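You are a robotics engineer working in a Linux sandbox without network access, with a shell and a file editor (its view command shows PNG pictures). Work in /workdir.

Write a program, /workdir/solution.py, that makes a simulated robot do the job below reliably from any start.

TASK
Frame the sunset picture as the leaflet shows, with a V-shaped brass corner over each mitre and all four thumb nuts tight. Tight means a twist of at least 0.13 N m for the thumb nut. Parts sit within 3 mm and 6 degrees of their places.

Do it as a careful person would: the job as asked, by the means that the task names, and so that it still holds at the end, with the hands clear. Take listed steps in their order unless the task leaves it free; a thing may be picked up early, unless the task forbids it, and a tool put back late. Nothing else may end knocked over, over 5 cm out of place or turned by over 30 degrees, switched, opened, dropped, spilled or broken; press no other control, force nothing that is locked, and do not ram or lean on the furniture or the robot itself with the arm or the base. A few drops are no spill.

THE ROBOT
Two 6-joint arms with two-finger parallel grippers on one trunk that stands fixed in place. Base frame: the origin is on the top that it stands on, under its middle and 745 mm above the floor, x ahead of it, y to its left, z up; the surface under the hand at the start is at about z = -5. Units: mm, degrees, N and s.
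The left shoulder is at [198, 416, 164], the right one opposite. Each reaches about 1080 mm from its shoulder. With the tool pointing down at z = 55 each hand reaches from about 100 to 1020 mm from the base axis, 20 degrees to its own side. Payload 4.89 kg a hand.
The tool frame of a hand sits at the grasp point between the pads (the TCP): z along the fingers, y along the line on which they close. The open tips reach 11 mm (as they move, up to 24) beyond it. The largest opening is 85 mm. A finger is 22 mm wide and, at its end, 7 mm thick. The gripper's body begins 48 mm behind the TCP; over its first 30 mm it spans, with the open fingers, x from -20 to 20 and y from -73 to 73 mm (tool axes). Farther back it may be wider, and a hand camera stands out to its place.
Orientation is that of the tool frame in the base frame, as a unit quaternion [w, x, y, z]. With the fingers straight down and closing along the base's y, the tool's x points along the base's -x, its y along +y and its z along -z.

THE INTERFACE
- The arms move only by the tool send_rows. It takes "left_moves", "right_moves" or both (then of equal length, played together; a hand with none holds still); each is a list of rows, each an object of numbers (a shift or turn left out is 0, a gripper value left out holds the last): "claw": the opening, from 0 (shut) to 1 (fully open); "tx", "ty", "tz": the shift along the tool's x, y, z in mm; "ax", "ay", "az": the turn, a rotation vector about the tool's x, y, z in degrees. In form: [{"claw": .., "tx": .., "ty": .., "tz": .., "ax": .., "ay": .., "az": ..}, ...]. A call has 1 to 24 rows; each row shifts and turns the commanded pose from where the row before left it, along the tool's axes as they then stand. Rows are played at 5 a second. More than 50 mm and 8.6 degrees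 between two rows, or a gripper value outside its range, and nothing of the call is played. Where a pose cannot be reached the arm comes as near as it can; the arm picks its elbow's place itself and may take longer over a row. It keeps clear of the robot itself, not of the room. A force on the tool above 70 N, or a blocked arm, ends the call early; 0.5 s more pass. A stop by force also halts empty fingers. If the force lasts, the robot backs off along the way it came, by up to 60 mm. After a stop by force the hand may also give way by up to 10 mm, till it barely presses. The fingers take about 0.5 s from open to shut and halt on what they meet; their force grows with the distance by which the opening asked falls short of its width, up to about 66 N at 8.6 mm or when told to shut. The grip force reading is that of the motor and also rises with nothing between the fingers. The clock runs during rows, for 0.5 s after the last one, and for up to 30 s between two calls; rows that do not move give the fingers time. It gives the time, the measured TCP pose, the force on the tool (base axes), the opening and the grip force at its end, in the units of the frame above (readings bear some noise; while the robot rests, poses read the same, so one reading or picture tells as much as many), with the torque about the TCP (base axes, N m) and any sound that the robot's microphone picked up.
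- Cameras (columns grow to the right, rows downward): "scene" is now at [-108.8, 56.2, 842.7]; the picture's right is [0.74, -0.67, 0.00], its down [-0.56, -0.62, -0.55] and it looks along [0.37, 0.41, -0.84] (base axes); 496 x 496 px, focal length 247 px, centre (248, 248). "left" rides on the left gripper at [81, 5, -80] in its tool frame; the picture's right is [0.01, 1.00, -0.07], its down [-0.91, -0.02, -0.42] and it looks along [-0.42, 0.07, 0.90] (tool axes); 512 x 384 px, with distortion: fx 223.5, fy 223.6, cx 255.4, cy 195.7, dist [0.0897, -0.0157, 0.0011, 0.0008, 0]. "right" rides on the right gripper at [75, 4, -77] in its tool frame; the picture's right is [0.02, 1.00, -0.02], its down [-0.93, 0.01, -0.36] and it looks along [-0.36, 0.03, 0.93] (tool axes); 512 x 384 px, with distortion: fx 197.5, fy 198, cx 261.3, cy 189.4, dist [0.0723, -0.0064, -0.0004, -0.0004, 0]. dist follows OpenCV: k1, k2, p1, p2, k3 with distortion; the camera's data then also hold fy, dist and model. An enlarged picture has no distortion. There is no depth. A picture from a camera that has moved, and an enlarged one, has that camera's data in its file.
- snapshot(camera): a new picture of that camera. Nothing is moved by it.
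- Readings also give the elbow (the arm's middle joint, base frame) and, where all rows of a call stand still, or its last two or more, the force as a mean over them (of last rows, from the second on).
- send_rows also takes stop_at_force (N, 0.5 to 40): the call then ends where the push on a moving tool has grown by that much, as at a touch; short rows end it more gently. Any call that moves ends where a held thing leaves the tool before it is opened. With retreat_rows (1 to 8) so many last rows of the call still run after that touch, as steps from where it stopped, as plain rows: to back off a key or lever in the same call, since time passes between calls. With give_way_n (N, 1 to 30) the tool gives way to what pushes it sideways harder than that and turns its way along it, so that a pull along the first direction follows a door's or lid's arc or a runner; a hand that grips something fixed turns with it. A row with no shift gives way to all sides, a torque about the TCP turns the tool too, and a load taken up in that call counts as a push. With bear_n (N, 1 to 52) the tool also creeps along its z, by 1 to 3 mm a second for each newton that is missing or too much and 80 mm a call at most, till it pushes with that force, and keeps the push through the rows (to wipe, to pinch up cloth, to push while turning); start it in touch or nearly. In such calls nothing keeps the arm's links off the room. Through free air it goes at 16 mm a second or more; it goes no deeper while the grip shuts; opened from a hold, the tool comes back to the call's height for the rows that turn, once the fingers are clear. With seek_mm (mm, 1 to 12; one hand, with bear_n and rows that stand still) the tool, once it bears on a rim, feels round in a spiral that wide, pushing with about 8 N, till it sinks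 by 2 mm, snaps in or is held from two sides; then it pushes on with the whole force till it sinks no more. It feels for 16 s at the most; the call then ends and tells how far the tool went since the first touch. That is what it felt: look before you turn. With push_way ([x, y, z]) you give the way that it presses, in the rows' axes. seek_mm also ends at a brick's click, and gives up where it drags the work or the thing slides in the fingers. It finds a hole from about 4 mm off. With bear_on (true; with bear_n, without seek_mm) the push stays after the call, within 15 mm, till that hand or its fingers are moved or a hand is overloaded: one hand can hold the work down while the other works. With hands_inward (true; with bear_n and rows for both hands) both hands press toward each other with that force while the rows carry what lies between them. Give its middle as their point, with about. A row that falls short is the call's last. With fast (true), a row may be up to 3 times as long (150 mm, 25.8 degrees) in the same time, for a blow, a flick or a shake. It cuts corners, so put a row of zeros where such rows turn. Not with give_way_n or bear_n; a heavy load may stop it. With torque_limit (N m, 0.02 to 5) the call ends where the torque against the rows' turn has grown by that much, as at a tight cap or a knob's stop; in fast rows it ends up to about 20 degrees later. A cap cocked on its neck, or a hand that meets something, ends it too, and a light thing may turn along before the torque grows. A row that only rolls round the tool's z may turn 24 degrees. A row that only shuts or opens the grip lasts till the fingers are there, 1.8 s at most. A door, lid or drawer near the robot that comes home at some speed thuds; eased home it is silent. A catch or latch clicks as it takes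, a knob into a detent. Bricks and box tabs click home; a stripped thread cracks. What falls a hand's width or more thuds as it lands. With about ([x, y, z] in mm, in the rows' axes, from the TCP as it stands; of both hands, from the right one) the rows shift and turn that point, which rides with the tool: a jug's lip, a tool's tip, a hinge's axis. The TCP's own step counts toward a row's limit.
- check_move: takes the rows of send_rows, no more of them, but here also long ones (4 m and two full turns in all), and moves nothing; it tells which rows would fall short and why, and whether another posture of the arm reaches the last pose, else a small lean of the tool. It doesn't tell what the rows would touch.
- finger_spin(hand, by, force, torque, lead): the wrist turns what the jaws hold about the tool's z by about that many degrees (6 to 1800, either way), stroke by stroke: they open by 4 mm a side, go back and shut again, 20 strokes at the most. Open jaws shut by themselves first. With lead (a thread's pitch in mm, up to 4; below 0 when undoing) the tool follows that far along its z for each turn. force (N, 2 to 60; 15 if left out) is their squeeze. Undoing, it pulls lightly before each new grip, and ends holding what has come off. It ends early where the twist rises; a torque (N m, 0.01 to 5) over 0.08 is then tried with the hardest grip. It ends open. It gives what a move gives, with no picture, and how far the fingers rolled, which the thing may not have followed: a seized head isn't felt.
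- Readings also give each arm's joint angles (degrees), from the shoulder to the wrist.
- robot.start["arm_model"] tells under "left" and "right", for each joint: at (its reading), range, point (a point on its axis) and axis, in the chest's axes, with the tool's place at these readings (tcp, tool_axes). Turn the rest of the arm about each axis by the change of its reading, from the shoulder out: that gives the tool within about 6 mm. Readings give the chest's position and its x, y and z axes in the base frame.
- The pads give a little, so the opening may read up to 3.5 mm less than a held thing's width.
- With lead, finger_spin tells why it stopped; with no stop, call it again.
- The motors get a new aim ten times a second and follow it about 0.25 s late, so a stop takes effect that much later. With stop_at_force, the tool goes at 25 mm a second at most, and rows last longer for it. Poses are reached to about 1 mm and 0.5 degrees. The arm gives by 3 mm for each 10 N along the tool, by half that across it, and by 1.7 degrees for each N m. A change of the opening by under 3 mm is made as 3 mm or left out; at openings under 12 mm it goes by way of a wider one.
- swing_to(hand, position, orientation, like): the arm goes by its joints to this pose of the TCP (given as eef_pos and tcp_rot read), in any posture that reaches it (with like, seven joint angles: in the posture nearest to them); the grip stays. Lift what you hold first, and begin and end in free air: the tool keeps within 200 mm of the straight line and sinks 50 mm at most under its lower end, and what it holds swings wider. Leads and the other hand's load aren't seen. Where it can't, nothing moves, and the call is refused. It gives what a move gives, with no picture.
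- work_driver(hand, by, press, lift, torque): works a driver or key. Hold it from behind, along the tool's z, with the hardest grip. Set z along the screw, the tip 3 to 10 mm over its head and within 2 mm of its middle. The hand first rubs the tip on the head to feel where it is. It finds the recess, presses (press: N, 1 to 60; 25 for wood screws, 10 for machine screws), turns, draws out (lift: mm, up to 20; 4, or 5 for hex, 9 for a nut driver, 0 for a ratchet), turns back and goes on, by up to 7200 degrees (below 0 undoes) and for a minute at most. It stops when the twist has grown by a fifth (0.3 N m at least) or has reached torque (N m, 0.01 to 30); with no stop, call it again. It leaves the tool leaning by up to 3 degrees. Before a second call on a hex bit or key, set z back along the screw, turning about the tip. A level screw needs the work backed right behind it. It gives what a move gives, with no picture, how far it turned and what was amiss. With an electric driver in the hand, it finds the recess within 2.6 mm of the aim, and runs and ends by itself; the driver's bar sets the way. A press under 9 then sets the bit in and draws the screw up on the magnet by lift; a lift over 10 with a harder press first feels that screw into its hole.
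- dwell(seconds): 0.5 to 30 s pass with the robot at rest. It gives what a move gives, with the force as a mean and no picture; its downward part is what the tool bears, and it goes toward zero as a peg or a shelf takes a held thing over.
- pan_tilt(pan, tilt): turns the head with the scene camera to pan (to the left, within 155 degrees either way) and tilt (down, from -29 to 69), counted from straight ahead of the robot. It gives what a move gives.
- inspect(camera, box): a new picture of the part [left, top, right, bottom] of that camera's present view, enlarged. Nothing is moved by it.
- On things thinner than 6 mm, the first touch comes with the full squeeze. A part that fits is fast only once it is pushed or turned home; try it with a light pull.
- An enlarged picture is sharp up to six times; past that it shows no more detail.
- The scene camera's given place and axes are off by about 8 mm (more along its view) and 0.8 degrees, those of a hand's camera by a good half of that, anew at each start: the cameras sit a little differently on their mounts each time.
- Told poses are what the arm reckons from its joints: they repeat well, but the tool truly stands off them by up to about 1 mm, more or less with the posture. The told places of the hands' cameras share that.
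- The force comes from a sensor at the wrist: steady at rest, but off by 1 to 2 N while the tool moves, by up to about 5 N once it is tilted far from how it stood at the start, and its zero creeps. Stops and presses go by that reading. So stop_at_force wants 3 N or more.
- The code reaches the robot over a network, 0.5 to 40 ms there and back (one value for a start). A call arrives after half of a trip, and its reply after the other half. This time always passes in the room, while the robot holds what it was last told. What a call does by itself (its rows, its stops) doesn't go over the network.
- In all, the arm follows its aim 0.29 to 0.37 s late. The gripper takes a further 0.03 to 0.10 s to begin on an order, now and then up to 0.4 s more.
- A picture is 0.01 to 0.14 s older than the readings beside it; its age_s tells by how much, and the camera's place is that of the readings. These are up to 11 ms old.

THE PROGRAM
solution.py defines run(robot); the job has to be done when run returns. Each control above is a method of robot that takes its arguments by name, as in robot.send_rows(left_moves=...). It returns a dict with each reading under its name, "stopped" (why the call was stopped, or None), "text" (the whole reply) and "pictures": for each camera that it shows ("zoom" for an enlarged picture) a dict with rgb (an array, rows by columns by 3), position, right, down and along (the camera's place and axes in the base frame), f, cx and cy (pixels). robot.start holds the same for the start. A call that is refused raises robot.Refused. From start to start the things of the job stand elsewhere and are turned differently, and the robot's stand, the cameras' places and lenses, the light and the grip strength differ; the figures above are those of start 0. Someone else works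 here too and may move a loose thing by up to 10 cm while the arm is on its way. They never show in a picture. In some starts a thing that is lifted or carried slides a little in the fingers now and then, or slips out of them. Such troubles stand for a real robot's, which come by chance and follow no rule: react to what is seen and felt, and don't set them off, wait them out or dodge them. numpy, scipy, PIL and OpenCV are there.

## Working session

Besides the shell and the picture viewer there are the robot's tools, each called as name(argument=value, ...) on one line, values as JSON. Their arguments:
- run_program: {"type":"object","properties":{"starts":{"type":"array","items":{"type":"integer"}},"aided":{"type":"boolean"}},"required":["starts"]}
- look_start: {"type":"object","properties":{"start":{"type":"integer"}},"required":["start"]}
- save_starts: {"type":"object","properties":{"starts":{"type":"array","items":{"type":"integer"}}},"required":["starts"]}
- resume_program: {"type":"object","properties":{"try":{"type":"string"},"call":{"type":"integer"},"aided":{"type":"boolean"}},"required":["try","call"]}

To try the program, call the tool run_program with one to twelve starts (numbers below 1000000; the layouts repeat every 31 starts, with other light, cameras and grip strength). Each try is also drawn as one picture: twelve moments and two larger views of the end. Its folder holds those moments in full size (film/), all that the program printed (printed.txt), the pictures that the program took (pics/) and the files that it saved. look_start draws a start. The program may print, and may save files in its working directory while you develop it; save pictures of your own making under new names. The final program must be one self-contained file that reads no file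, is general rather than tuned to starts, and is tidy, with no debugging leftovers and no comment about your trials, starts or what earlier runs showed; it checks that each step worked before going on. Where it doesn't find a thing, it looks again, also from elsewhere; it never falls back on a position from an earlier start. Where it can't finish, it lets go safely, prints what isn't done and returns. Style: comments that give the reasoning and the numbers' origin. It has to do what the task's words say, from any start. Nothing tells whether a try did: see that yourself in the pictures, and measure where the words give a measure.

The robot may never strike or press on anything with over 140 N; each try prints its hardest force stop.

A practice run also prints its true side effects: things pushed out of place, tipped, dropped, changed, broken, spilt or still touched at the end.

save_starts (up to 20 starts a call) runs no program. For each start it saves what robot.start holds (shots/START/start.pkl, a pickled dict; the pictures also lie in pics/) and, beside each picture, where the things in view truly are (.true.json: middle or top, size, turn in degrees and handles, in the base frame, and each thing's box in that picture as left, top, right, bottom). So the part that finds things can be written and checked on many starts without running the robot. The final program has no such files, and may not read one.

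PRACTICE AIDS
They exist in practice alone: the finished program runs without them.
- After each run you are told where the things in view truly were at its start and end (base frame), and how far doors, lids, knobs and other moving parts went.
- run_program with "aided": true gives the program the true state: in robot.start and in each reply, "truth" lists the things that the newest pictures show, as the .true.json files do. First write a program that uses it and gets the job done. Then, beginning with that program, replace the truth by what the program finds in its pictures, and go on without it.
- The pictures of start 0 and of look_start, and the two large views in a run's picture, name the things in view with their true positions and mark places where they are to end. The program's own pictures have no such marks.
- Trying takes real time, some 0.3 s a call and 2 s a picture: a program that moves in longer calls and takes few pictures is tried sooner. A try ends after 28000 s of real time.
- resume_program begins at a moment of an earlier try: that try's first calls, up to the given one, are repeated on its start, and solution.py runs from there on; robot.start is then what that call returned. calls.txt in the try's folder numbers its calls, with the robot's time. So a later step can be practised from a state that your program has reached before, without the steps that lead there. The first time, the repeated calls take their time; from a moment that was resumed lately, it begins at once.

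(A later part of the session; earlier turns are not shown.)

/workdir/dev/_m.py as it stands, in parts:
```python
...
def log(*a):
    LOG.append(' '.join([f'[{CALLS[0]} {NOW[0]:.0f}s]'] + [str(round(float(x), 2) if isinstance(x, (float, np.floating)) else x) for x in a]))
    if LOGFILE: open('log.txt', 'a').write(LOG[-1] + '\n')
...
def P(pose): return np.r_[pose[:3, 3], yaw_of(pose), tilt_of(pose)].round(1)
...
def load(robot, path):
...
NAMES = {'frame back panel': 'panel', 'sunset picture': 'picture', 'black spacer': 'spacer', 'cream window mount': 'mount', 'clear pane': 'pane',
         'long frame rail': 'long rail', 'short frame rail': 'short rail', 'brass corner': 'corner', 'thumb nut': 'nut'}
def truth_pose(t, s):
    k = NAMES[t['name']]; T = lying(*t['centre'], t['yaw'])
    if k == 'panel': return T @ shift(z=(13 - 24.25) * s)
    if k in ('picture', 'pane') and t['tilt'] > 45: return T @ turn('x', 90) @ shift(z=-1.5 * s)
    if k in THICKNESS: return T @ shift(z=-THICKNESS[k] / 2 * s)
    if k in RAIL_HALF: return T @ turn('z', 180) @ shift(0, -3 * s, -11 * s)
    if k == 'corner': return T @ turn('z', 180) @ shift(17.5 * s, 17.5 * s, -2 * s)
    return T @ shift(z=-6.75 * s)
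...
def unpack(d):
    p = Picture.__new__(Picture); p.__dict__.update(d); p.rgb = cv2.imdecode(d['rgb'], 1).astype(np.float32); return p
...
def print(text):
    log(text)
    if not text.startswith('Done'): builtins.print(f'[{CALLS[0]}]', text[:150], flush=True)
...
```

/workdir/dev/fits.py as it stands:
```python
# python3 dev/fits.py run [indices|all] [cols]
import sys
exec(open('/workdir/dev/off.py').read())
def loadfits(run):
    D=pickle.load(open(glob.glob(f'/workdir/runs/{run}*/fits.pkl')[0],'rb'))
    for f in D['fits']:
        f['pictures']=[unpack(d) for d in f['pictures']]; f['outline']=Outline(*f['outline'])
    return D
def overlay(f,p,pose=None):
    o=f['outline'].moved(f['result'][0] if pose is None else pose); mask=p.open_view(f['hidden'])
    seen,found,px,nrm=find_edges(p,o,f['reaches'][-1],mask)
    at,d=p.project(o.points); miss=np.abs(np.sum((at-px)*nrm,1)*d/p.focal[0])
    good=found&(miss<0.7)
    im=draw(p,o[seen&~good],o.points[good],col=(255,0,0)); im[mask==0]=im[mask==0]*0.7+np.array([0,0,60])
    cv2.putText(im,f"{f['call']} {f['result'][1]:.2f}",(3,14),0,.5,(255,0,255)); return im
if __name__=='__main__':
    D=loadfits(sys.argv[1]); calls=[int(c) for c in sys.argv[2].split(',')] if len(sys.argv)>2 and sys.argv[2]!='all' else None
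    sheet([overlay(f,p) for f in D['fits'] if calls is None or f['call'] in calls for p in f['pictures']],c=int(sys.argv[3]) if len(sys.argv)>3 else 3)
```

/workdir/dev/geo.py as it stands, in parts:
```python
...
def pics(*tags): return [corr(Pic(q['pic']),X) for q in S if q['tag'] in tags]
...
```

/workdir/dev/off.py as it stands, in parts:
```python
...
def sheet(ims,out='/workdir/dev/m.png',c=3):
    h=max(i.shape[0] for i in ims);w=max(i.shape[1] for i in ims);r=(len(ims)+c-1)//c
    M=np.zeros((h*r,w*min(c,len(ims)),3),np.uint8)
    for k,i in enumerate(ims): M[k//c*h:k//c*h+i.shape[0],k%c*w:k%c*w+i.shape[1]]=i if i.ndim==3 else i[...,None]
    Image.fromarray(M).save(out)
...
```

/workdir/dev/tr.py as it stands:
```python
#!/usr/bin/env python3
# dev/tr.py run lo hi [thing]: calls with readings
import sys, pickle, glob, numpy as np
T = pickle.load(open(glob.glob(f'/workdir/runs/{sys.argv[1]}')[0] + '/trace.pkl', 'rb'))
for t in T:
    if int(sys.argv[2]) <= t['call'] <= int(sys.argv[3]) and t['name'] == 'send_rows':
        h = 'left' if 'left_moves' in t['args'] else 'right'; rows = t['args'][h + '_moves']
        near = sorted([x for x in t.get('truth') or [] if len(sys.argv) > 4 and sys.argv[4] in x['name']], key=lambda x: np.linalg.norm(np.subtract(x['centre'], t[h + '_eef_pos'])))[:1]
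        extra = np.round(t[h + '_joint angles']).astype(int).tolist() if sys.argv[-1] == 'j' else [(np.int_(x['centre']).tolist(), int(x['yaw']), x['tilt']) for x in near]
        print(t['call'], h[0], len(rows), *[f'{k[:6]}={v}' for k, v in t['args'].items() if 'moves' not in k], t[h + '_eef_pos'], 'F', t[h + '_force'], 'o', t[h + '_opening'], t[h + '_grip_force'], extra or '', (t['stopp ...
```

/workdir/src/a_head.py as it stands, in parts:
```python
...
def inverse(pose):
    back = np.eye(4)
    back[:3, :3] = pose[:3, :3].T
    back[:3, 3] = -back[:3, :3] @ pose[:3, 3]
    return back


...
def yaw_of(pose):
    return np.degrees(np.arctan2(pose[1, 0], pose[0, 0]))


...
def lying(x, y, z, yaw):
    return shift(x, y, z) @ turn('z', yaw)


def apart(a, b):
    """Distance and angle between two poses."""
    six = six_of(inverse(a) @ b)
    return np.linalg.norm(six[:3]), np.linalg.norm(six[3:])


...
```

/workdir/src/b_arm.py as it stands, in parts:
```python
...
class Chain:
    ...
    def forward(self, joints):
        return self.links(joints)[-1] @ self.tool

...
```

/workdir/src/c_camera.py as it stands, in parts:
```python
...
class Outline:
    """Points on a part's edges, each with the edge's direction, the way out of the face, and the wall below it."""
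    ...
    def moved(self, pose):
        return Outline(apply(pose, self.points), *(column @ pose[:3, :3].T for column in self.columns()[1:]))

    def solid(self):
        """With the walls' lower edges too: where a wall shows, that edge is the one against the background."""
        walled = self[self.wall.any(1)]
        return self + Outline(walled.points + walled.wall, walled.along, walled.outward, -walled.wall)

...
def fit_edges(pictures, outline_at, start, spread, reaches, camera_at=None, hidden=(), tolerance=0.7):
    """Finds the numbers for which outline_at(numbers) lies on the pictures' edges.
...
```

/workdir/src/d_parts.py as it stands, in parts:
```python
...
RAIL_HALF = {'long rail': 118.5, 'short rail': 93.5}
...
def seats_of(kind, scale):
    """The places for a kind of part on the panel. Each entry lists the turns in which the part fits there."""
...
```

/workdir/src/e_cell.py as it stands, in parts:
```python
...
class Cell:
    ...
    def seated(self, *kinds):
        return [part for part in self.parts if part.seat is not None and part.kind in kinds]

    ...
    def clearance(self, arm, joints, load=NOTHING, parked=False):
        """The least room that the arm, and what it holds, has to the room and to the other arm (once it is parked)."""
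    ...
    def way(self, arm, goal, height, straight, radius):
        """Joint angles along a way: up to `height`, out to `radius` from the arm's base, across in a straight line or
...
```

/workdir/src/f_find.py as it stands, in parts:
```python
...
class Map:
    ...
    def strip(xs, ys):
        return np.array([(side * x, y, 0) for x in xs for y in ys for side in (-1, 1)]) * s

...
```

```bash
cd /workdir && dev/tr.py 031_start107 476 481 j; dev/tr.py 031_start109 398 405 corner;  dev/tr.py 031_start109 426 433 j; python3 - <<'EOF'
import pickle
T = {t['call']: t for t in pickle.load(open('/workdir/runs/031_start109/trace.pkl', 'rb'))}
print([l for l in T[430]['text'].split('\n') if 'reach' in l])
T = {t['call']: t for t in pickle.load(open('/workdir/runs/031_start107/trace.pkl', 'rb'))}
print(T[479]['args']['right_moves'][-3:], T[479]['text'].split('\n')[-2:])
EOF
cat > /tmp/a.py <<'EOF'
exec(open('/workdir/dev/off.py').read())
cell = load(None, '/workdir/runs/031_start100/state_13.pkl'); arm = cell.left
T = [t for t in pickle.load(open('/workdir/runs/031_start100/trace.pkl', 'rb')) if t['call'] <= 329]
for t in T: cell.readings.update(t)
arm.aim = arm.pose
goal = arm.chain.forward(arm.parking)
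print(arm.joints, P(arm.pose), cell.clearance(arm, arm.joints), cell.clearance(arm, arm.parking))
for h, r, st in itertools.product((68, 300), (0, 340), (True, False)):
    path = cell.way(arm, goal, h, st, r)
    print(h, r, st, path and [round(cell.clearance(arm, j)) for j in path])
EOF
python3 /tmp/a.py
```

```text
476 r 2 [403.3, -48.2, 59.1] F [-0.4, -2.4, -0.3] o 19.5 60.4 [32, 15, 0, 120, 134, 90, -150] 
477 r 1 [403.6, -48.1, 59.3] F [1.6, -1.2, -0.5] o 28.1 0.0 [32, 15, 0, 120, 135, 90, -149] 
478 r 5 [404.0, -47.9, 104.9] F [1.5, -1.5, -1.0] o 28.1 0.0 [32, 10, 0, 117, 127, 90, -149] 
479 r 16 [506.3, 178.9, 142.6] F [1.8, -0.6, -1.0] o 85.0 0.2 [44, 45, 0, 54, 87, 92, -11] 
480 r 2 [506.3, 178.8, 142.5] F [1.5, -0.9, -1.2] o 85.0 0.0 [44, 45, 0, 54, 87, 92, -11] 
481 r 1 [506.3, 178.8, 142.4] F [1.7, -0.5, -1.0] o 85.0 0.1 [44, 45, 0, 54, 87, 92, -11] 
399 r 1 [221.0, -458.5, 52.4] F [-0.9, 1.4, 1.4] o 26.8 0.2 [([218, -441, 12], 122, 0)] 
400 r 5 stop_a=4.0 [221.3, -458.6, 36.3] F [-1.1, 1.3, 1.2] o 26.4 0.0 [([218, -441, 12], 122, 0)] 
401 r 1 [221.3, -458.6, 36.3] F [-0.7, 1.1, 1.3] o 16.7 94.7 [([218, -441, 12], 122, 0)] 
402 r 5 [220.9, -458.4, 75.8] F [-1.3, 1.4, 0.0] o 16.7 0.2 [([216, -443, 15], 121, 5)] 
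403 r 23 [220.9, -458.5, 76.8] F [-0.8, 1.4, -0.3] o 0.0 76.3 [([215, -444, 12], 121, 0)] row 1: the held thing left the tool; the comm
404 r 2 [221.0, -458.5, 77.0] F [-1.0, 1.1, -0.3] o 0.0 75.7 [([215, -444, 12], 121, 0)] 
405 r 1 [221.0, -458.5, 76.9] F [-1.0, 1.2, -0.5] o 9.9 0.9 [([215, -444, 12], 121, 0)] 
426 l 17 [240.9, -346.9, 208.3] F [-0.2, -0.9, 0.5] o 84.7 0.1 [63, 32, 0, 76, 126, 78, -34] 
427 l 1 [241.3, -346.7, 208.3] F [-0.3, -0.9, 0.6] o 84.7 0.0 [63, 32, 0, 76, 126, 78, -34] 
430 l 8 [220.4, -451.3, 97.3] F [-1.6, -1.3, 0.7] o 84.7 0.0 [63, 56, 0, 49, 110, 61, -80] 
431 l 2 [220.5, -451.2, 97.6] F [-1.1, -1.1, 0.8] o 84.7 0.1 [63, 56, 0, 49, 110, 61, -80] 
432 l 1 [220.5, -451.2, 97.6] F [-1.2, -1.2, 0.9] o 84.7 0.1 [63, 56, 0, 49, 110, 61, -80] 
433 l 5 [220.5, -451.1, 100.4] F [-0.7, -0.9, 0.7] o 84.7 0.0 [63, 56, 0, 49, 110, 61, -80] 
['left hand out of reach, approached as far as the arm can: row 7 (row 7: the arm would meet the other arm; short by 14.0 mm and 4.0 degrees)']
[{'tx': -14.5, 'ty': -3.4, 'tz': -5.2, 'ax': -0.8, 'ay': 0.4, 'az': 7.9}, {'tx': -14.7, 'ty': -1.3, 'tz': -5.3, 'ax': -0.9, 'ay': 0.5, 'az': 7.8}, {'tx': -14.8, 'ty': 0.8, 'tz': -5.4, 'ax': -0.8, 'ay': 0.4, 'az': 7.9}] ['chest axes: [[1.0, 0.0, 0.0], [0.0, 1.0, 0.0], [0.0, 0.0, 1.0]]', 'head pan, tilt: [4.1, 62.3]']
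[ 57.8  39.8  64.2 125.6  86.2  -9. ] [ 377.7 -365.9  208.7  112.5   22. ] 58.17095173760114 59.05125319977431
68 0 True None
68 0 False [57, 59, 59, 59, 59, 59, 57, 35, 18, 4, -6, -11, -13, -11, -5, 3, 12, 24, 39, 55, 59, 59, 59, 59, 59, 59, 59, 59, 59, 59, 59, 59, 59, 59, 59, 59, 59, 59, 59, 59, 59, 59, 59, 59, 59, 59, 59, 59, 59, 59, 59]
68 340 True None
68 340 False [57, 59, 59, 59, 59, 59, 57, 35, 17, 3, -7, -13, -15, -13, -8, 0, 9, 20, 35, 50, 59, 59, 59, 59, 59, 59, 59, 59, 59, 59, 59, 59, 59, 59, 59, 59, 59, 59, 59, 59, 59, 59, 59, 59, 59, 59, 59, 59, 59, 59, 59, 59]
300 0 True None
300 0 False [57, 39, 27, 23, 59, 59, 59, 59, 59, 59, 39, 22, 10, 1, -3, -3, 0, 7, 16, 26, 40, 55, 59, 59, 59, 59, 59, 59, 59, 59, 59, 59, 59, 59, 59, 59, 59, 59, 59, 59, 59, 59, 59, 59, 59, 59, 59, 59, 59, 59, 59, 59, 59]
300 340 True None
300 340 False [57, 39, 27, 23, 59, 59, 59, 59, 59, 59, 38, 21, 9, 0, -5, -5, -2, 5, 13, 23, 36, 51, 59, 59, 59, 59, 59, 59, 59, 59, 59, 59, 59, 59, 59, 59, 59, 59, 59, 59, 59, 59, 59, 59, 59, 59, 59, 59, 59, 59, 59, 59, 59, 59]
```

```bash
cd /workdir
dev/tr.py 031_start96 322 325 corner; dev/tr.py 031_start102 215 218 'long frame'; dev/tr.py 031_start102 229 232 'long frame';  dev/tr.py 031_start102 61 76 sunset; sed -n '/STEP 1 /,/STEP 2/p' runs/031_start102/log.txt | grep -v seen | cut -c1-120 | head -9
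```

```text
322 l 1 [196.5, -280.3, 30.5] F [0.5, 0.4, -0.5] o 17.6 74.4 [([190, -298, 9], -82, 0)] 
323 l 5 [196.1, -280.0, 70.4] F [0.4, 0.2, -1.2] o 17.6 74.5 [([190, -298, 48], -82, 0)] 
324 l 24 [243.9, -128.4, 105.5] F [0.5, 0.0, -0.6] o 0.0 59.8 [([222, -165, -4], -138, 180)] row 14: the held thing left the tool; the com
325 l 2 [244.0, -128.4, 105.5] F [0.5, -0.2, -0.5] o 0.0 59.9 [([222, -165, -4], -138, 180)] 
215 l 1 [278.4, -176.4, 36.3] F [0.2, -1.0, 0.6] o 24.8 88.3 [([279, -177, 7], 179, 0)] 
216 l 5 [278.5, -176.2, 76.2] F [0.1, -0.4, -0.6] o 24.8 87.5 [([279, -176, 47], 179, 0)] 
217 l 11 [277.3, -110.7, 104.3] F [0.4, -0.6, -0.2] o 0.0 63.9 [([280, -185, 4], 174, 49)] row 4: the held thing left the tool; the comm
218 l 2 [277.4, -110.6, 104.5] F [0.5, -1.0, -0.2] o 0.0 64.0 [([280, -185, 4], 174, 49)] 
229 l 1 [386.6, -84.5, 35.6] F [0.5, -0.5, 1.5] o 24.8 87.9 [([387, -84, 7], 20, 0)] 
230 l 5 [386.5, -84.1, 75.8] F [0.9, -0.5, -0.4] o 24.8 87.6 [([386, -84, 47], 20, 0)] 
231 l 24 [376.1, -67.5, 104.1] F [0.5, -0.5, 0.0] o 0.0 65.2 [([368, -43, 7], 22, 180)] row 5: the held thing left the tool; the comm
232 l 2 [376.1, -67.5, 104.0] F [0.5, -0.8, 0.4] o 0.0 64.3 [([368, -43, 7], 22, 180)] 
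61 l 1 [335.3, 529.4, 152.4] F [0.5, -0.1, 0.7] o 2.9 82.3 [([298, 529, 74], -179, 90)] 
62 l 5 [335.3, 529.5, 192.6] F [0.3, 0.1, -1.2] o 2.9 82.1 [([298, 529, 115], -179, 90)] 
63 l 24 [376.1, 361.6, 348.1] F [0.6, -0.1, -0.9] o 2.9 81.7 [([407, 382, 269], 33, 90)] 
64 l 24 [279.7, 143.8, 346.4] F [0.3, 0.1, -0.5] o 2.9 82.1 [([249, 129, 264], -154, 90)] 
65 l 8 [256.1, 121.7, 203.3] F [0.5, -0.2, -0.6] o 2.9 82.5 [([222, 120, 121], -177, 90)] 
66 l 1 [256.2, 121.7, 203.5] F [0.9, 0.0, -0.5] o 2.9 82.3 [([222, 120, 121], -177, 90)] 
69 l 6 [289.2, 21.9, 177.4] F [0.9, -0.6, 1.0] o 2.9 82.7 [([253, 67, 110], -179, 55)] 
70 l 1 [289.5, 21.0, 170.4] F [1.1, -0.5, 1.3] o 2.9 82.0 [([253, 66, 103], -179, 55)] 
71 l 3 [289.2, 20.9, 170.0] F [1.4, -0.3, 1.3] o 2.9 82.2 [([253, 66, 102], -179, 55)] 
72 l 17 stop_a=3 [287.5, 42.1, 140.1] F [0.1, 0.2, 2.0] o 2.9 82.0 [([251, 88, 73], -179, 55)] row 15: the force on the tool changed by as m
73 l 2 [287.8, 41.9, 140.3] F [0.4, 0.3, 1.7] o 2.9 82.0 [([251, 88, 73], -179, 55)] 
74 l 24 [396.4, 257.1, 385.0] F [0.5, -0.4, 0.1] o 2.9 82.1 [([402, 261, 296], -35, 94)] 
75 l 24 [352.0, 500.3, 349.2] F [0.7, -0.2, -0.4] o 2.9 82.2 [([319, 517, 268], 150, 91)] 
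76 l 10 [334.7, 529.1, 178.6] F [0.4, -0.6, 4.6] o 2.9 81.8 [([300, 528, 96], -179, 90)] 
[52 70s] STEP 1 the picture
[58 93s] picture [ 297.9  527.7   74.3 -179.2   90. ] 0.62
[58 93s] printed 22.45
[58 93s] plans [-51, 27, -48, 30]
[61 103s] grip picture 2.9 2.86
[67 119s] panel [ 0.02 -0.18  0.01 -0.03] 0.97
[68 119s] peaks [65.5] [28.03] 1.62 28.03
[72 127s] foot short 8.68
[72 127s] Trouble with the picture: the foot of the picture met something.
```

```bash
cd /workdir
sed -n '/STEP 14/,$p' runs/031_start98/log.txt | grep -v "seen\|measure\|grip" | cut -c1-110 | head -19; grep "calibration" runs/031_start1{01,07,09}/log.txt | grep right | cut -c15-160; grep -B2 "nut has moved" runs/031_start94/log.txt | cut -c1-100; grep -B7 "Trouble with a short" runs/031_start96/log.txt | cut -c1-100; dev/pp.py 031_start98 360 361 409 -s 0.8
```

```text
[342 520s] STEP 14 a brass corner
[342 520s] plan corner left lean 0 [9.46]
[346 524s] plan corner left lean 0 [9.46]
[359 544s] panel [3.88 0.52 1.01 0.25] 0.92
[363 546s] in hand [-0.38 -0.17 -0.11 -0.   -0.04 -0.02] 1.0
[365 548s] short 13.83 [ 0.5 -0.2  0.1]
[366 552s] wiggle 0.4 4.83 [ 0.  -1.4  4.1]
[367 555s] wiggle 1.2 3.03 [-0.1 -1.2  7.7]
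[368 559s] wiggle 2.2 3.13 [-0.3 -1.6  8. ]
[369 563s] wiggle 3.2 3.03 [-0.3 -3.9  6.9]
[369 563s] Trouble with a brass corner: the corner does not go down.
[390 606s] plan corner left lean 0 [9.47]
[395 622s] plan corner left lean 0 [9.46]
[408 642s] panel [-0.16 -0.16  0.65  0.03] 0.91
[412 645s] in hand [ 0.38 -0.02  0.05 -0.01  0.01 -0.02] 1.0
[414 647s] short 13.23 [ 0.2 -0.3 -0.5]
[415 650s] wiggle 0.4 4.03 [-0.6 -1.   5.2]
[416 654s] wiggle 1.2 3.43 [ 0.  -1.4  8.3]
[417 658s] wiggle 2.2 3.43 [-0.5 -1.1  8.5]
101/log.txt:[220 374s] calibration right 9 [ -5.88   3.69 -18.11   0.47  -0.43   1.91  -3.26   6.98   0.45  -2.44   1.     0.06] 0.46
101/log.txt:[251 410s] calibration right 9 [ -5.03   4.7  -18.2    0.63  -0.4    0.9   -3.21   7.11   1.03  -1.5    1.     0.08] 0.45
101/log.txt:[282 446s] calibration right 9 [ -6.13   3.72 -18.2    0.49  -0.37   1.73  -3.23   7.06   0.47  -2.25   1.     0.06] 0.45
107/log.txt:[290 475s] calibration right 9 [ 0.81 -0.63 -1.64  0.12 -0.47  0.15 -0.26 -0.29 -0.12  0.22  1.05  0.04] 0.93
109/log.txt:[304 509s] calibration right 9 [-0.92  5.65  5.91  0.04  0.27 -0.01 -0.01 -0.31  0.16 -0.34  0.93  0.07] 0.94
[579 944s] plan nut left lean 0 [12.6 12.6]
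[583 947s] measure nut [0. 0. 0. 0. 0. 0.] 0.0
[583 947s] Trouble with a thumb nut: the nut has moved.
[249 411s] panel [-0.37  0.53 -0.01  0.01] 0.97
[252 414s] in hand [ 0.65 -0.09  0.4  -0.01 -0.05 -0.  ] 0.78
[256 421s] short 2.93 [0.2 1.  1.6]
[257 425s] wiggle 0.4 2.83 [-2.3  1.8  9.6]
[258 428s] wiggle 1.2 2.73 [0.6 0.9 2.9]
[259 432s] wiggle 2.2 2.73 [-0.4  1.3  6.6]
[260 436s] wiggle 3.2 2.33 [-2.7  3.  11.2]
[260 436s] Trouble with a short rail: the short rail does not go down.
```

View /workdir/dev/m.png

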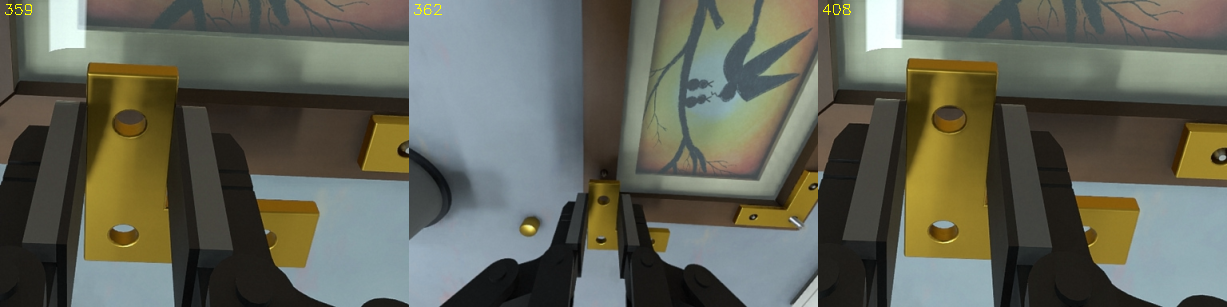

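```bash
cd /workdir && dev/tr.py 031_start98 360 370 corner | cut -c1-150; cat > dev/aim.py <<'EOF'
# dev/aim.py run: for each set_in, the log's numbers
import sys, glob, re
for run in sorted(glob.glob(f'/workdir/runs/{sys.argv[1]}*')):
    out = []; kind = ''
    for l in open(run + '/log.txt'):
        w = l.split('] ', 1)[1].split()
        if w[0] == 'plan': kind = w[1][:2] + ('R' if 'right' in w else '')
        if w[0] == 'short': out.append(f'{kind}{float(w[1]):.1f}')
        if w[0] == 'touch': out.append(f'T{float(w[2]):.1f}')
        if w[0] == 'wiggle' and out: out[-1] += f'>{float(w[2]):.1f}'
    print(run.split('start')[1], ' '.join(out))
EOF
python3 dev/aim.py 031; cat > /tmp/a.py <<'EOF'
__name__ = 'x'
exec(open('/workdir/dev/fits.py').read())
D = loadfits('031_start98'); ims = []
T = {t['call']: t for t in pickle.load(open('/workdir/runs/031_start98/trace.pkl', 'rb'))}
for f in D['fits']:
    if f['call'] in (342, 359, 408):
        print(f['call'], P(f['result'][0]), [(t['centre'], t['yaw']) for t in T[f['call']]['truth'] if 'panel' in t['name']])
        ims.append(overlay(f, f['pictures'][0]))
sheet([ims[0], ims[2]])
EOF
python3 /tmp/a.py
```

```text
360 l 4 [214.3, 47.9, 91.0] F [0.9, -0.2, 0.0] o 18.9 37.9 [([233, 39, 68], 1, 0)] 
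361 l 1 [214.5, 47.8, 91.0] F [1.0, -0.2, -0.4] o 18.9 38.0 [([233, 39, 68], 1, 0)] 
364 l 1 [214.6, 48.5, 74.5] F [0.2, -0.5, -0.4] o 18.9 38.0 [([233, 40, 52], 1, 0)] 
365 l 8 stop_a=4.0 [214.5, 48.7, 70.8] F [0.5, -0.2, 0.1] o 18.9 37.8 [([233, 40, 48], 1, 0)] row 4: the force on the tool changed by as mu
366 l 15 bear_n=9 [214.6, 47.5, 61.8] F [0.0, -1.4, 4.1] o 18.9 37.7 [([233, 39, 43], 1, 14)] 
367 l 15 bear_n=9 [214.9, 47.8, 60.0] F [-0.1, -1.2, 7.7] o 18.9 37.5 [([233, 39, 42], 1, 16)] 
368 l 15 bear_n=9 [214.6, 47.0, 60.1] F [-0.3, -1.6, 8.0] o 18.9 38.2 [([233, 39, 42], 1, 16)] 
369 l 15 bear_n=9 [214.7, 46.3, 60.0] F [-0.3, -3.9, 6.9] o 18.9 37.9 [([233, 38, 42], 1, 16)] 
370 l 2 [214.7, 46.4, 60.0] F [-0.2, -3.9, 6.8] o 18.9 37.7 [([233, 38, 42], 1, 16)] 
100 T-0.0 sp21.2>1.3 T0.0 mo1.2 T-0.1 T-0.1 lo0.6 lo0.5 sh7.0>0.5 sh0.5 co12.7>0.3 co13.3>9.4>1.3
101 T-0.0 sp21.2>10.5>3.0>-1.0 T-0.1 mo2.1 T-0.0 T-0.7 lo0.8>0.4
102 T-0.1 sp1.4 T-0.3 mo1.2 T-0.2 T-0.5
107 T-0.3 sp0.7 T-0.4 mo1.4 T-0.5 T-0.8 lo0.7 lo0.5 sh0.6 sh0.6 coR2.9>2.3>1.8 coR0.0 coR0.2 coR13.7>13.5>13.5>0.2 nuR-0.5 nuR-0.6 nuR-0.7 nuR-0.6
109 T-0.3 sp1.0 T-0.3 mo15.0>-1.6 T-0.4 T-0.5 lo0.8>0.5 lo0.5 sh7.5>5.2>5.0>5.2>0.7 sh7.0>5.8>5.6>5.2>0.8 coR-0.0 coR-0.0 coR2.5>0.1
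94 T0.2 sp20.2>16.8>11.3>4.9>-1.4 T0.4 mo0.4 T0.6 T0.0 lo0.4 lo0.6 sh0.5 sh6.4>5.1>4.8>0.3 co1.4>0.6 co0.8>0.8 co11.8>11.7>11.6>11.6>0.7 co0.6 nu2.8>2.8>2.8>2.8>1.3 nu-1.5 nu3.0>3.0>-1.5 nu2.8>2.8>2.8>-1.4
96 T-0.1 sp0.2 T-0.2 mo0.6 T-0.3 T-0.5 lo1.9>1.8 lo8.8>0.4 sh0.1 sh2.9>2.8>2.7>2.7>2.3 sh0.8 co12.9>8.1>1.5 co0.3 co12.6>9.8>6.8>1.7
97 T-0.1 sp0.8 T0.1 mo1.4 T-0.3 T-0.5 lo0.8 lo0.6 sh0.7 sh7.3>4.1>4.1>0.3 co0.5 co0.3 co0.3 co0.5 nu1.8>-1.1 nu2.4>-0.9 nu-1.2 nu-1.2
98 T-0.2 sp1.0 T-0.2 mo-0.1 T-0.2 T-0.7 lo0.5 lo0.3 sh0.5 sh4.0>-0.1 co0.5 co0.5 co0.3 co13.8>4.8>3.0>3.1>3.0 co13.2>4.0>3.4>3.4>3.0 co12.8>3.9>2.6>2.8>2.7
99 
342 [294.7 125.8   9.5  90.6   0. ] [([295.0, 126.0, 21.0], -89.0)]
342 [210.8 233.8  32.3  91.3   0. ] [([295.0, 126.0, 21.0], -89.0)]
359 [294.2 129.7   9.5  90.9   0. ] [([295.0, 126.0, 21.0], -89.0)]
408 [294.3 129.5   9.5  90.9   0. ] [([294.0, 126.0, 21.0], -89.0)]
```

View /workdir/dev/m.png

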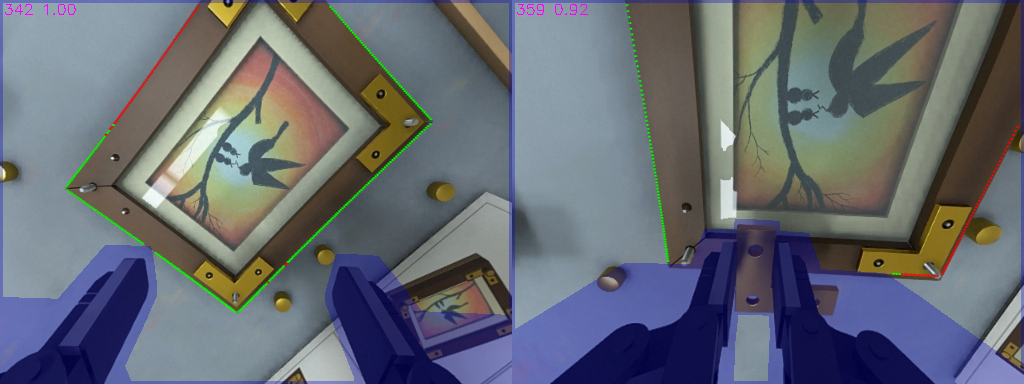

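```bash
cd /workdir
cat > dev/aim2.py <<'EOF'
__name__ = 'x'
exec(open('/workdir/dev/off.py').read())
for run in sorted(glob.glob(f'/workdir/runs/{sys.argv[1]}*')):
    T = {t['call']: t for t in pickle.load(open(run + '/trace.pkl', 'rb'))}
    for l in open(run + '/log.txt'):
        c = int(l[1:].split()[0]); l = l.split('] ', 1)[1].strip(); w = l.split()
        if w[0] == 'plan': kind = ' '.join(w[1:w.index('lean') - 1]); h = w[w.index('lean') - 1]
        if w[0] == 'panel': pl = ' '.join(w[1:])
        if w[:2] == ['in', 'hand']: il = ' '.join(w[2:]); ic = c
        if w[0] == 'short' and float(w[1]) > float(sys.argv[2]) * (0.3 if kind == 'nut' else 1):
            t = T[c - 1]; panel = [x for x in t['truth'] if 'panel' in x['name']][0]; s = panel['size'][0] / 238
            x = min((x for x in t['truth'] if NAMES.get(x['name']) == kind), key=lambda x: np.linalg.norm(np.subtract(x['centre'], t[h + '_eef_pos'])))
            rel = inverse(truth_pose(panel, s)) @ truth_pose(x, s)
            seat = min((q for turns in seats_of(kind, s) for q in turns), key=lambda q: sum(apart(q, rel)))
            print(run.split('start')[1], ic, kind[:2], h[0], (rel - seat)[:2, 3].round(1), round(yaw_of(inverse(seat) @ rel)), x['tilt'], 'P', pl, 'H', il)
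EOF
python3 dev/aim2.py 031 8
```

```text
100 100 sp l [-1.  -0.1] 0 0 P [-0.13 1.08 -0.35 0.05] 0.98 H [ 0.09 0.79 0.02 -0. -0.03 -0.28] 0.98
100 285 co l [-2.6  0.4] 1 0 P [0.05 1.35 0.29 0.2 ] 1.0 H [ 0.14 0.21 0.02 0.07 0.1 -0.26] 0.97
100 313 co l [-3.  -1.4] 1 0 P [ 1.32 -0.48 1.15 0.16] 1.0 H [ 0.56 0.4 0.12 0.03 0.05 -0.12] 0.99
101 101 sp l [1.  0.1] 0 0 P [-0.12 0.11 -0.11 -0.01] 0.98 H [-0.47 -0.22 -0.05 -0.06 0.02 -0.26] 0.99
107 397 co r [-0.5 -2.4] 0 0 P [ 0.54 3.07 -0.3 -0.05] 0.9 H [ 0.08 -0.08 0.16 -0. 0.02 0.07] 0.98
109 128 mo l [1. 0.] 0 0 P [-0.11 -0.01 0.13 0.03] 0.99 H [ 0.4 0.43 -0.08 0.27 0.08 -0.12] 0.95
94 135 sp l [ 1.1 -0.9] 0 0 P [-0.32 0.09 0.04 -0.01] 0.99 H [-0.15 -0.28 -0.03 -0.02 0.06 0.24] 0.94
94 379 co l [-4.5  0.5] 0 0 P [ 4.2 -0.44 1.24 0.12] 0.98 H [-0.23 -0.38 -0.05 -0.02 -0.06 0.08] 1.0
94 438 nu l [ 4.2 -2. ] 15 0 P [-1.39 -0.36 0.68 -0.17] 0.99 H [-0.02 -0.16 -0. 0. -0. -0. ] 0.98
94 610 nu l [ 1.3 -1.3] 3 0 P [-2.23 0.3 0.76 -0.41] 0.93 H [ 0.27 -0.3 0.01 0. -0. -0. ] 0.74
94 710 nu l [ 2.6 -0.7] 15 1 P [-0.52 -1.06 0.56 -0.6 ] 1.0 H [ 0.14 -0.24 -0.01 0. -0. 0. ] 0.98
96 200 lo l [ 1.  -0.3] 0 0 P [-0.15 -0.69 0.58 0.07] 1.0 H [ 0.43 -0.03 0.34 -0.01 0. -0.1 ] 0.93
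96 348 co l [ 1.7 -0.8] -1 0 P [-0.62 -0.53 1.03 -0. ] 1.0 H [-0.24 0.14 -0.03 -0.03 0.08 0.08] 0.73
96 405 co l [-0.9 -3.8] -1 0 P [0.24 3.01 0.48 0.06] 0.91 H [ 0.39 -0.13 -0.12 -0.04 0.1 0.06] 0.75
97 478 nu l [-2. -1.] -12 0 P [-0.91 -0.41 0.71 -0.19] 0.95 H [ 0.17 0.2 0.04 0. -0. 0. ] 0.98
98 363 co l [-4.2 -0.4] 0 0 P [3.88 0.52 1.01 0.25] 0.92 H [-0.38 -0.17 -0.11 -0. -0.04 -0.02] 1.0
98 412 co l [-3.2 -0.5] 0 0 P [-0.16 -0.16 0.65 0.03] 0.91 H [ 0.38 -0.02 0.05 -0.01 0.01 -0.02] 1.0
98 459 co l [-5.2 -0.4] 0 1 P [ 0.5 -0.16 0.73 -0.01] 0.91 H [-0.4 -0.32 -0.22 0.01 -0.12 -0.03] 0.96
```

```bash
cd /workdir && cat > dev/t20.py <<'EOF'
__name__ = 'x'
exec(open('/workdir/dev/fits.py').read())
# model of seated rails' edges: from full top views (check_seat), with the panel's own outer edges where visible
ims = []
for st in (94, 96, 97, 98, 100, 107, 109):
    run = f'031_start{st}'; D = loadfits(run); cell = load(None, f'/workdir/runs/{run}/state_11.pkl'); s = cell.scale
    c0 = CALLS[0]; res = []
    base = Outline(); tag = []
    for rail in cell.seated(*RAIL_HALF):
        e = rail.outline; e = e[(np.abs(e.outward[:, 1]) > 0.99) & (e.wall[:, 2] < 0)].solid(); e = e[(e.outward[:, 1] < 0) | (e.wall[:, 2] < 0)]
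        base += e.moved(rail.seat); tag += list((e.outward[:, 1] < 0) + 2 * (rail.kind == 'short rail'))
    tag = np.array(tag, int)
    for f in D['fits']:
        if f['call'] >= c0 and f['reaches'] == (6, 3, 1.5):
            def at(n): return Outline(base.points + n[3:][tag][:, None] * base.outward, base.along, base.outward, base.wall).moved(f['result'][0] @ lying(n[0], n[1], 0, n[2]))
            n, sh = fit_edges(f['pictures'], at, np.zeros(7), [2, 2, 1, 2, 2, 2, 2], (3, 2, 1.5))
            res.append(np.r_[n, sh])
    res = np.array(res); print(st, round(s, 3), 'long out/in, short out/in', res[:, 3:].mean(0), 'sd', res[:, 3:7].std(0))
    if st in (94, 100):
        f = [f for f in D['fits'] if f['call'] in (285, 379, 438) and len(f['pictures']) == 2][-1]
        p = [unpack(d) for d in pickle.load(open(f'/workdir/runs/{run}/pics.pkl', 'rb')) if d['call'] == f['call'] - 1][0]
        g = [g for g in D['fits'] if g['call'] < f['call'] and g['reaches'] == (6, 3, 1.5)][-1]
        ims.append(overlay(dict(f, outline=base, result=g['result'], reaches=(2,)), p))
sheet(ims)
EOF
python3 dev/t20.py
```

```text
94 0.949 long out/in, short out/in [ 0.27 -0.51  0.19 -0.66  0.9 ] sd [0.04 0.06 0.03 0.04]
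96 0.967 long out/in, short out/in [ 0.35 -1.25  0.03 -0.42  0.86] sd [0.32 0.62 0.07 0.07]
97 0.954 long out/in, short out/in [ 0.51 -0.64  0.25 -0.66  0.93] sd [0.03 0.1  0.04 0.04]
98 1.04 long out/in, short out/in [ 0.61 -1.03  0.15 -0.66  0.9 ] sd [0.05 0.04 0.06 0.04]
100 1.01 long out/in, short out/in [ 0.86 -1.06  0.11 -0.46  0.84] sd [0.01 0.01 0.01 0.01]
107 1.048 long out/in, short out/in [ 0.19 -0.62 -0.13 -0.43  0.9 ] sd [0.24 0.37 0.28 0.21]
109 0.935 long out/in, short out/in [ 0.34 -1.8  -0.01 -0.37  0.88] sd [0.09 0.2  0.12 0.09]
```

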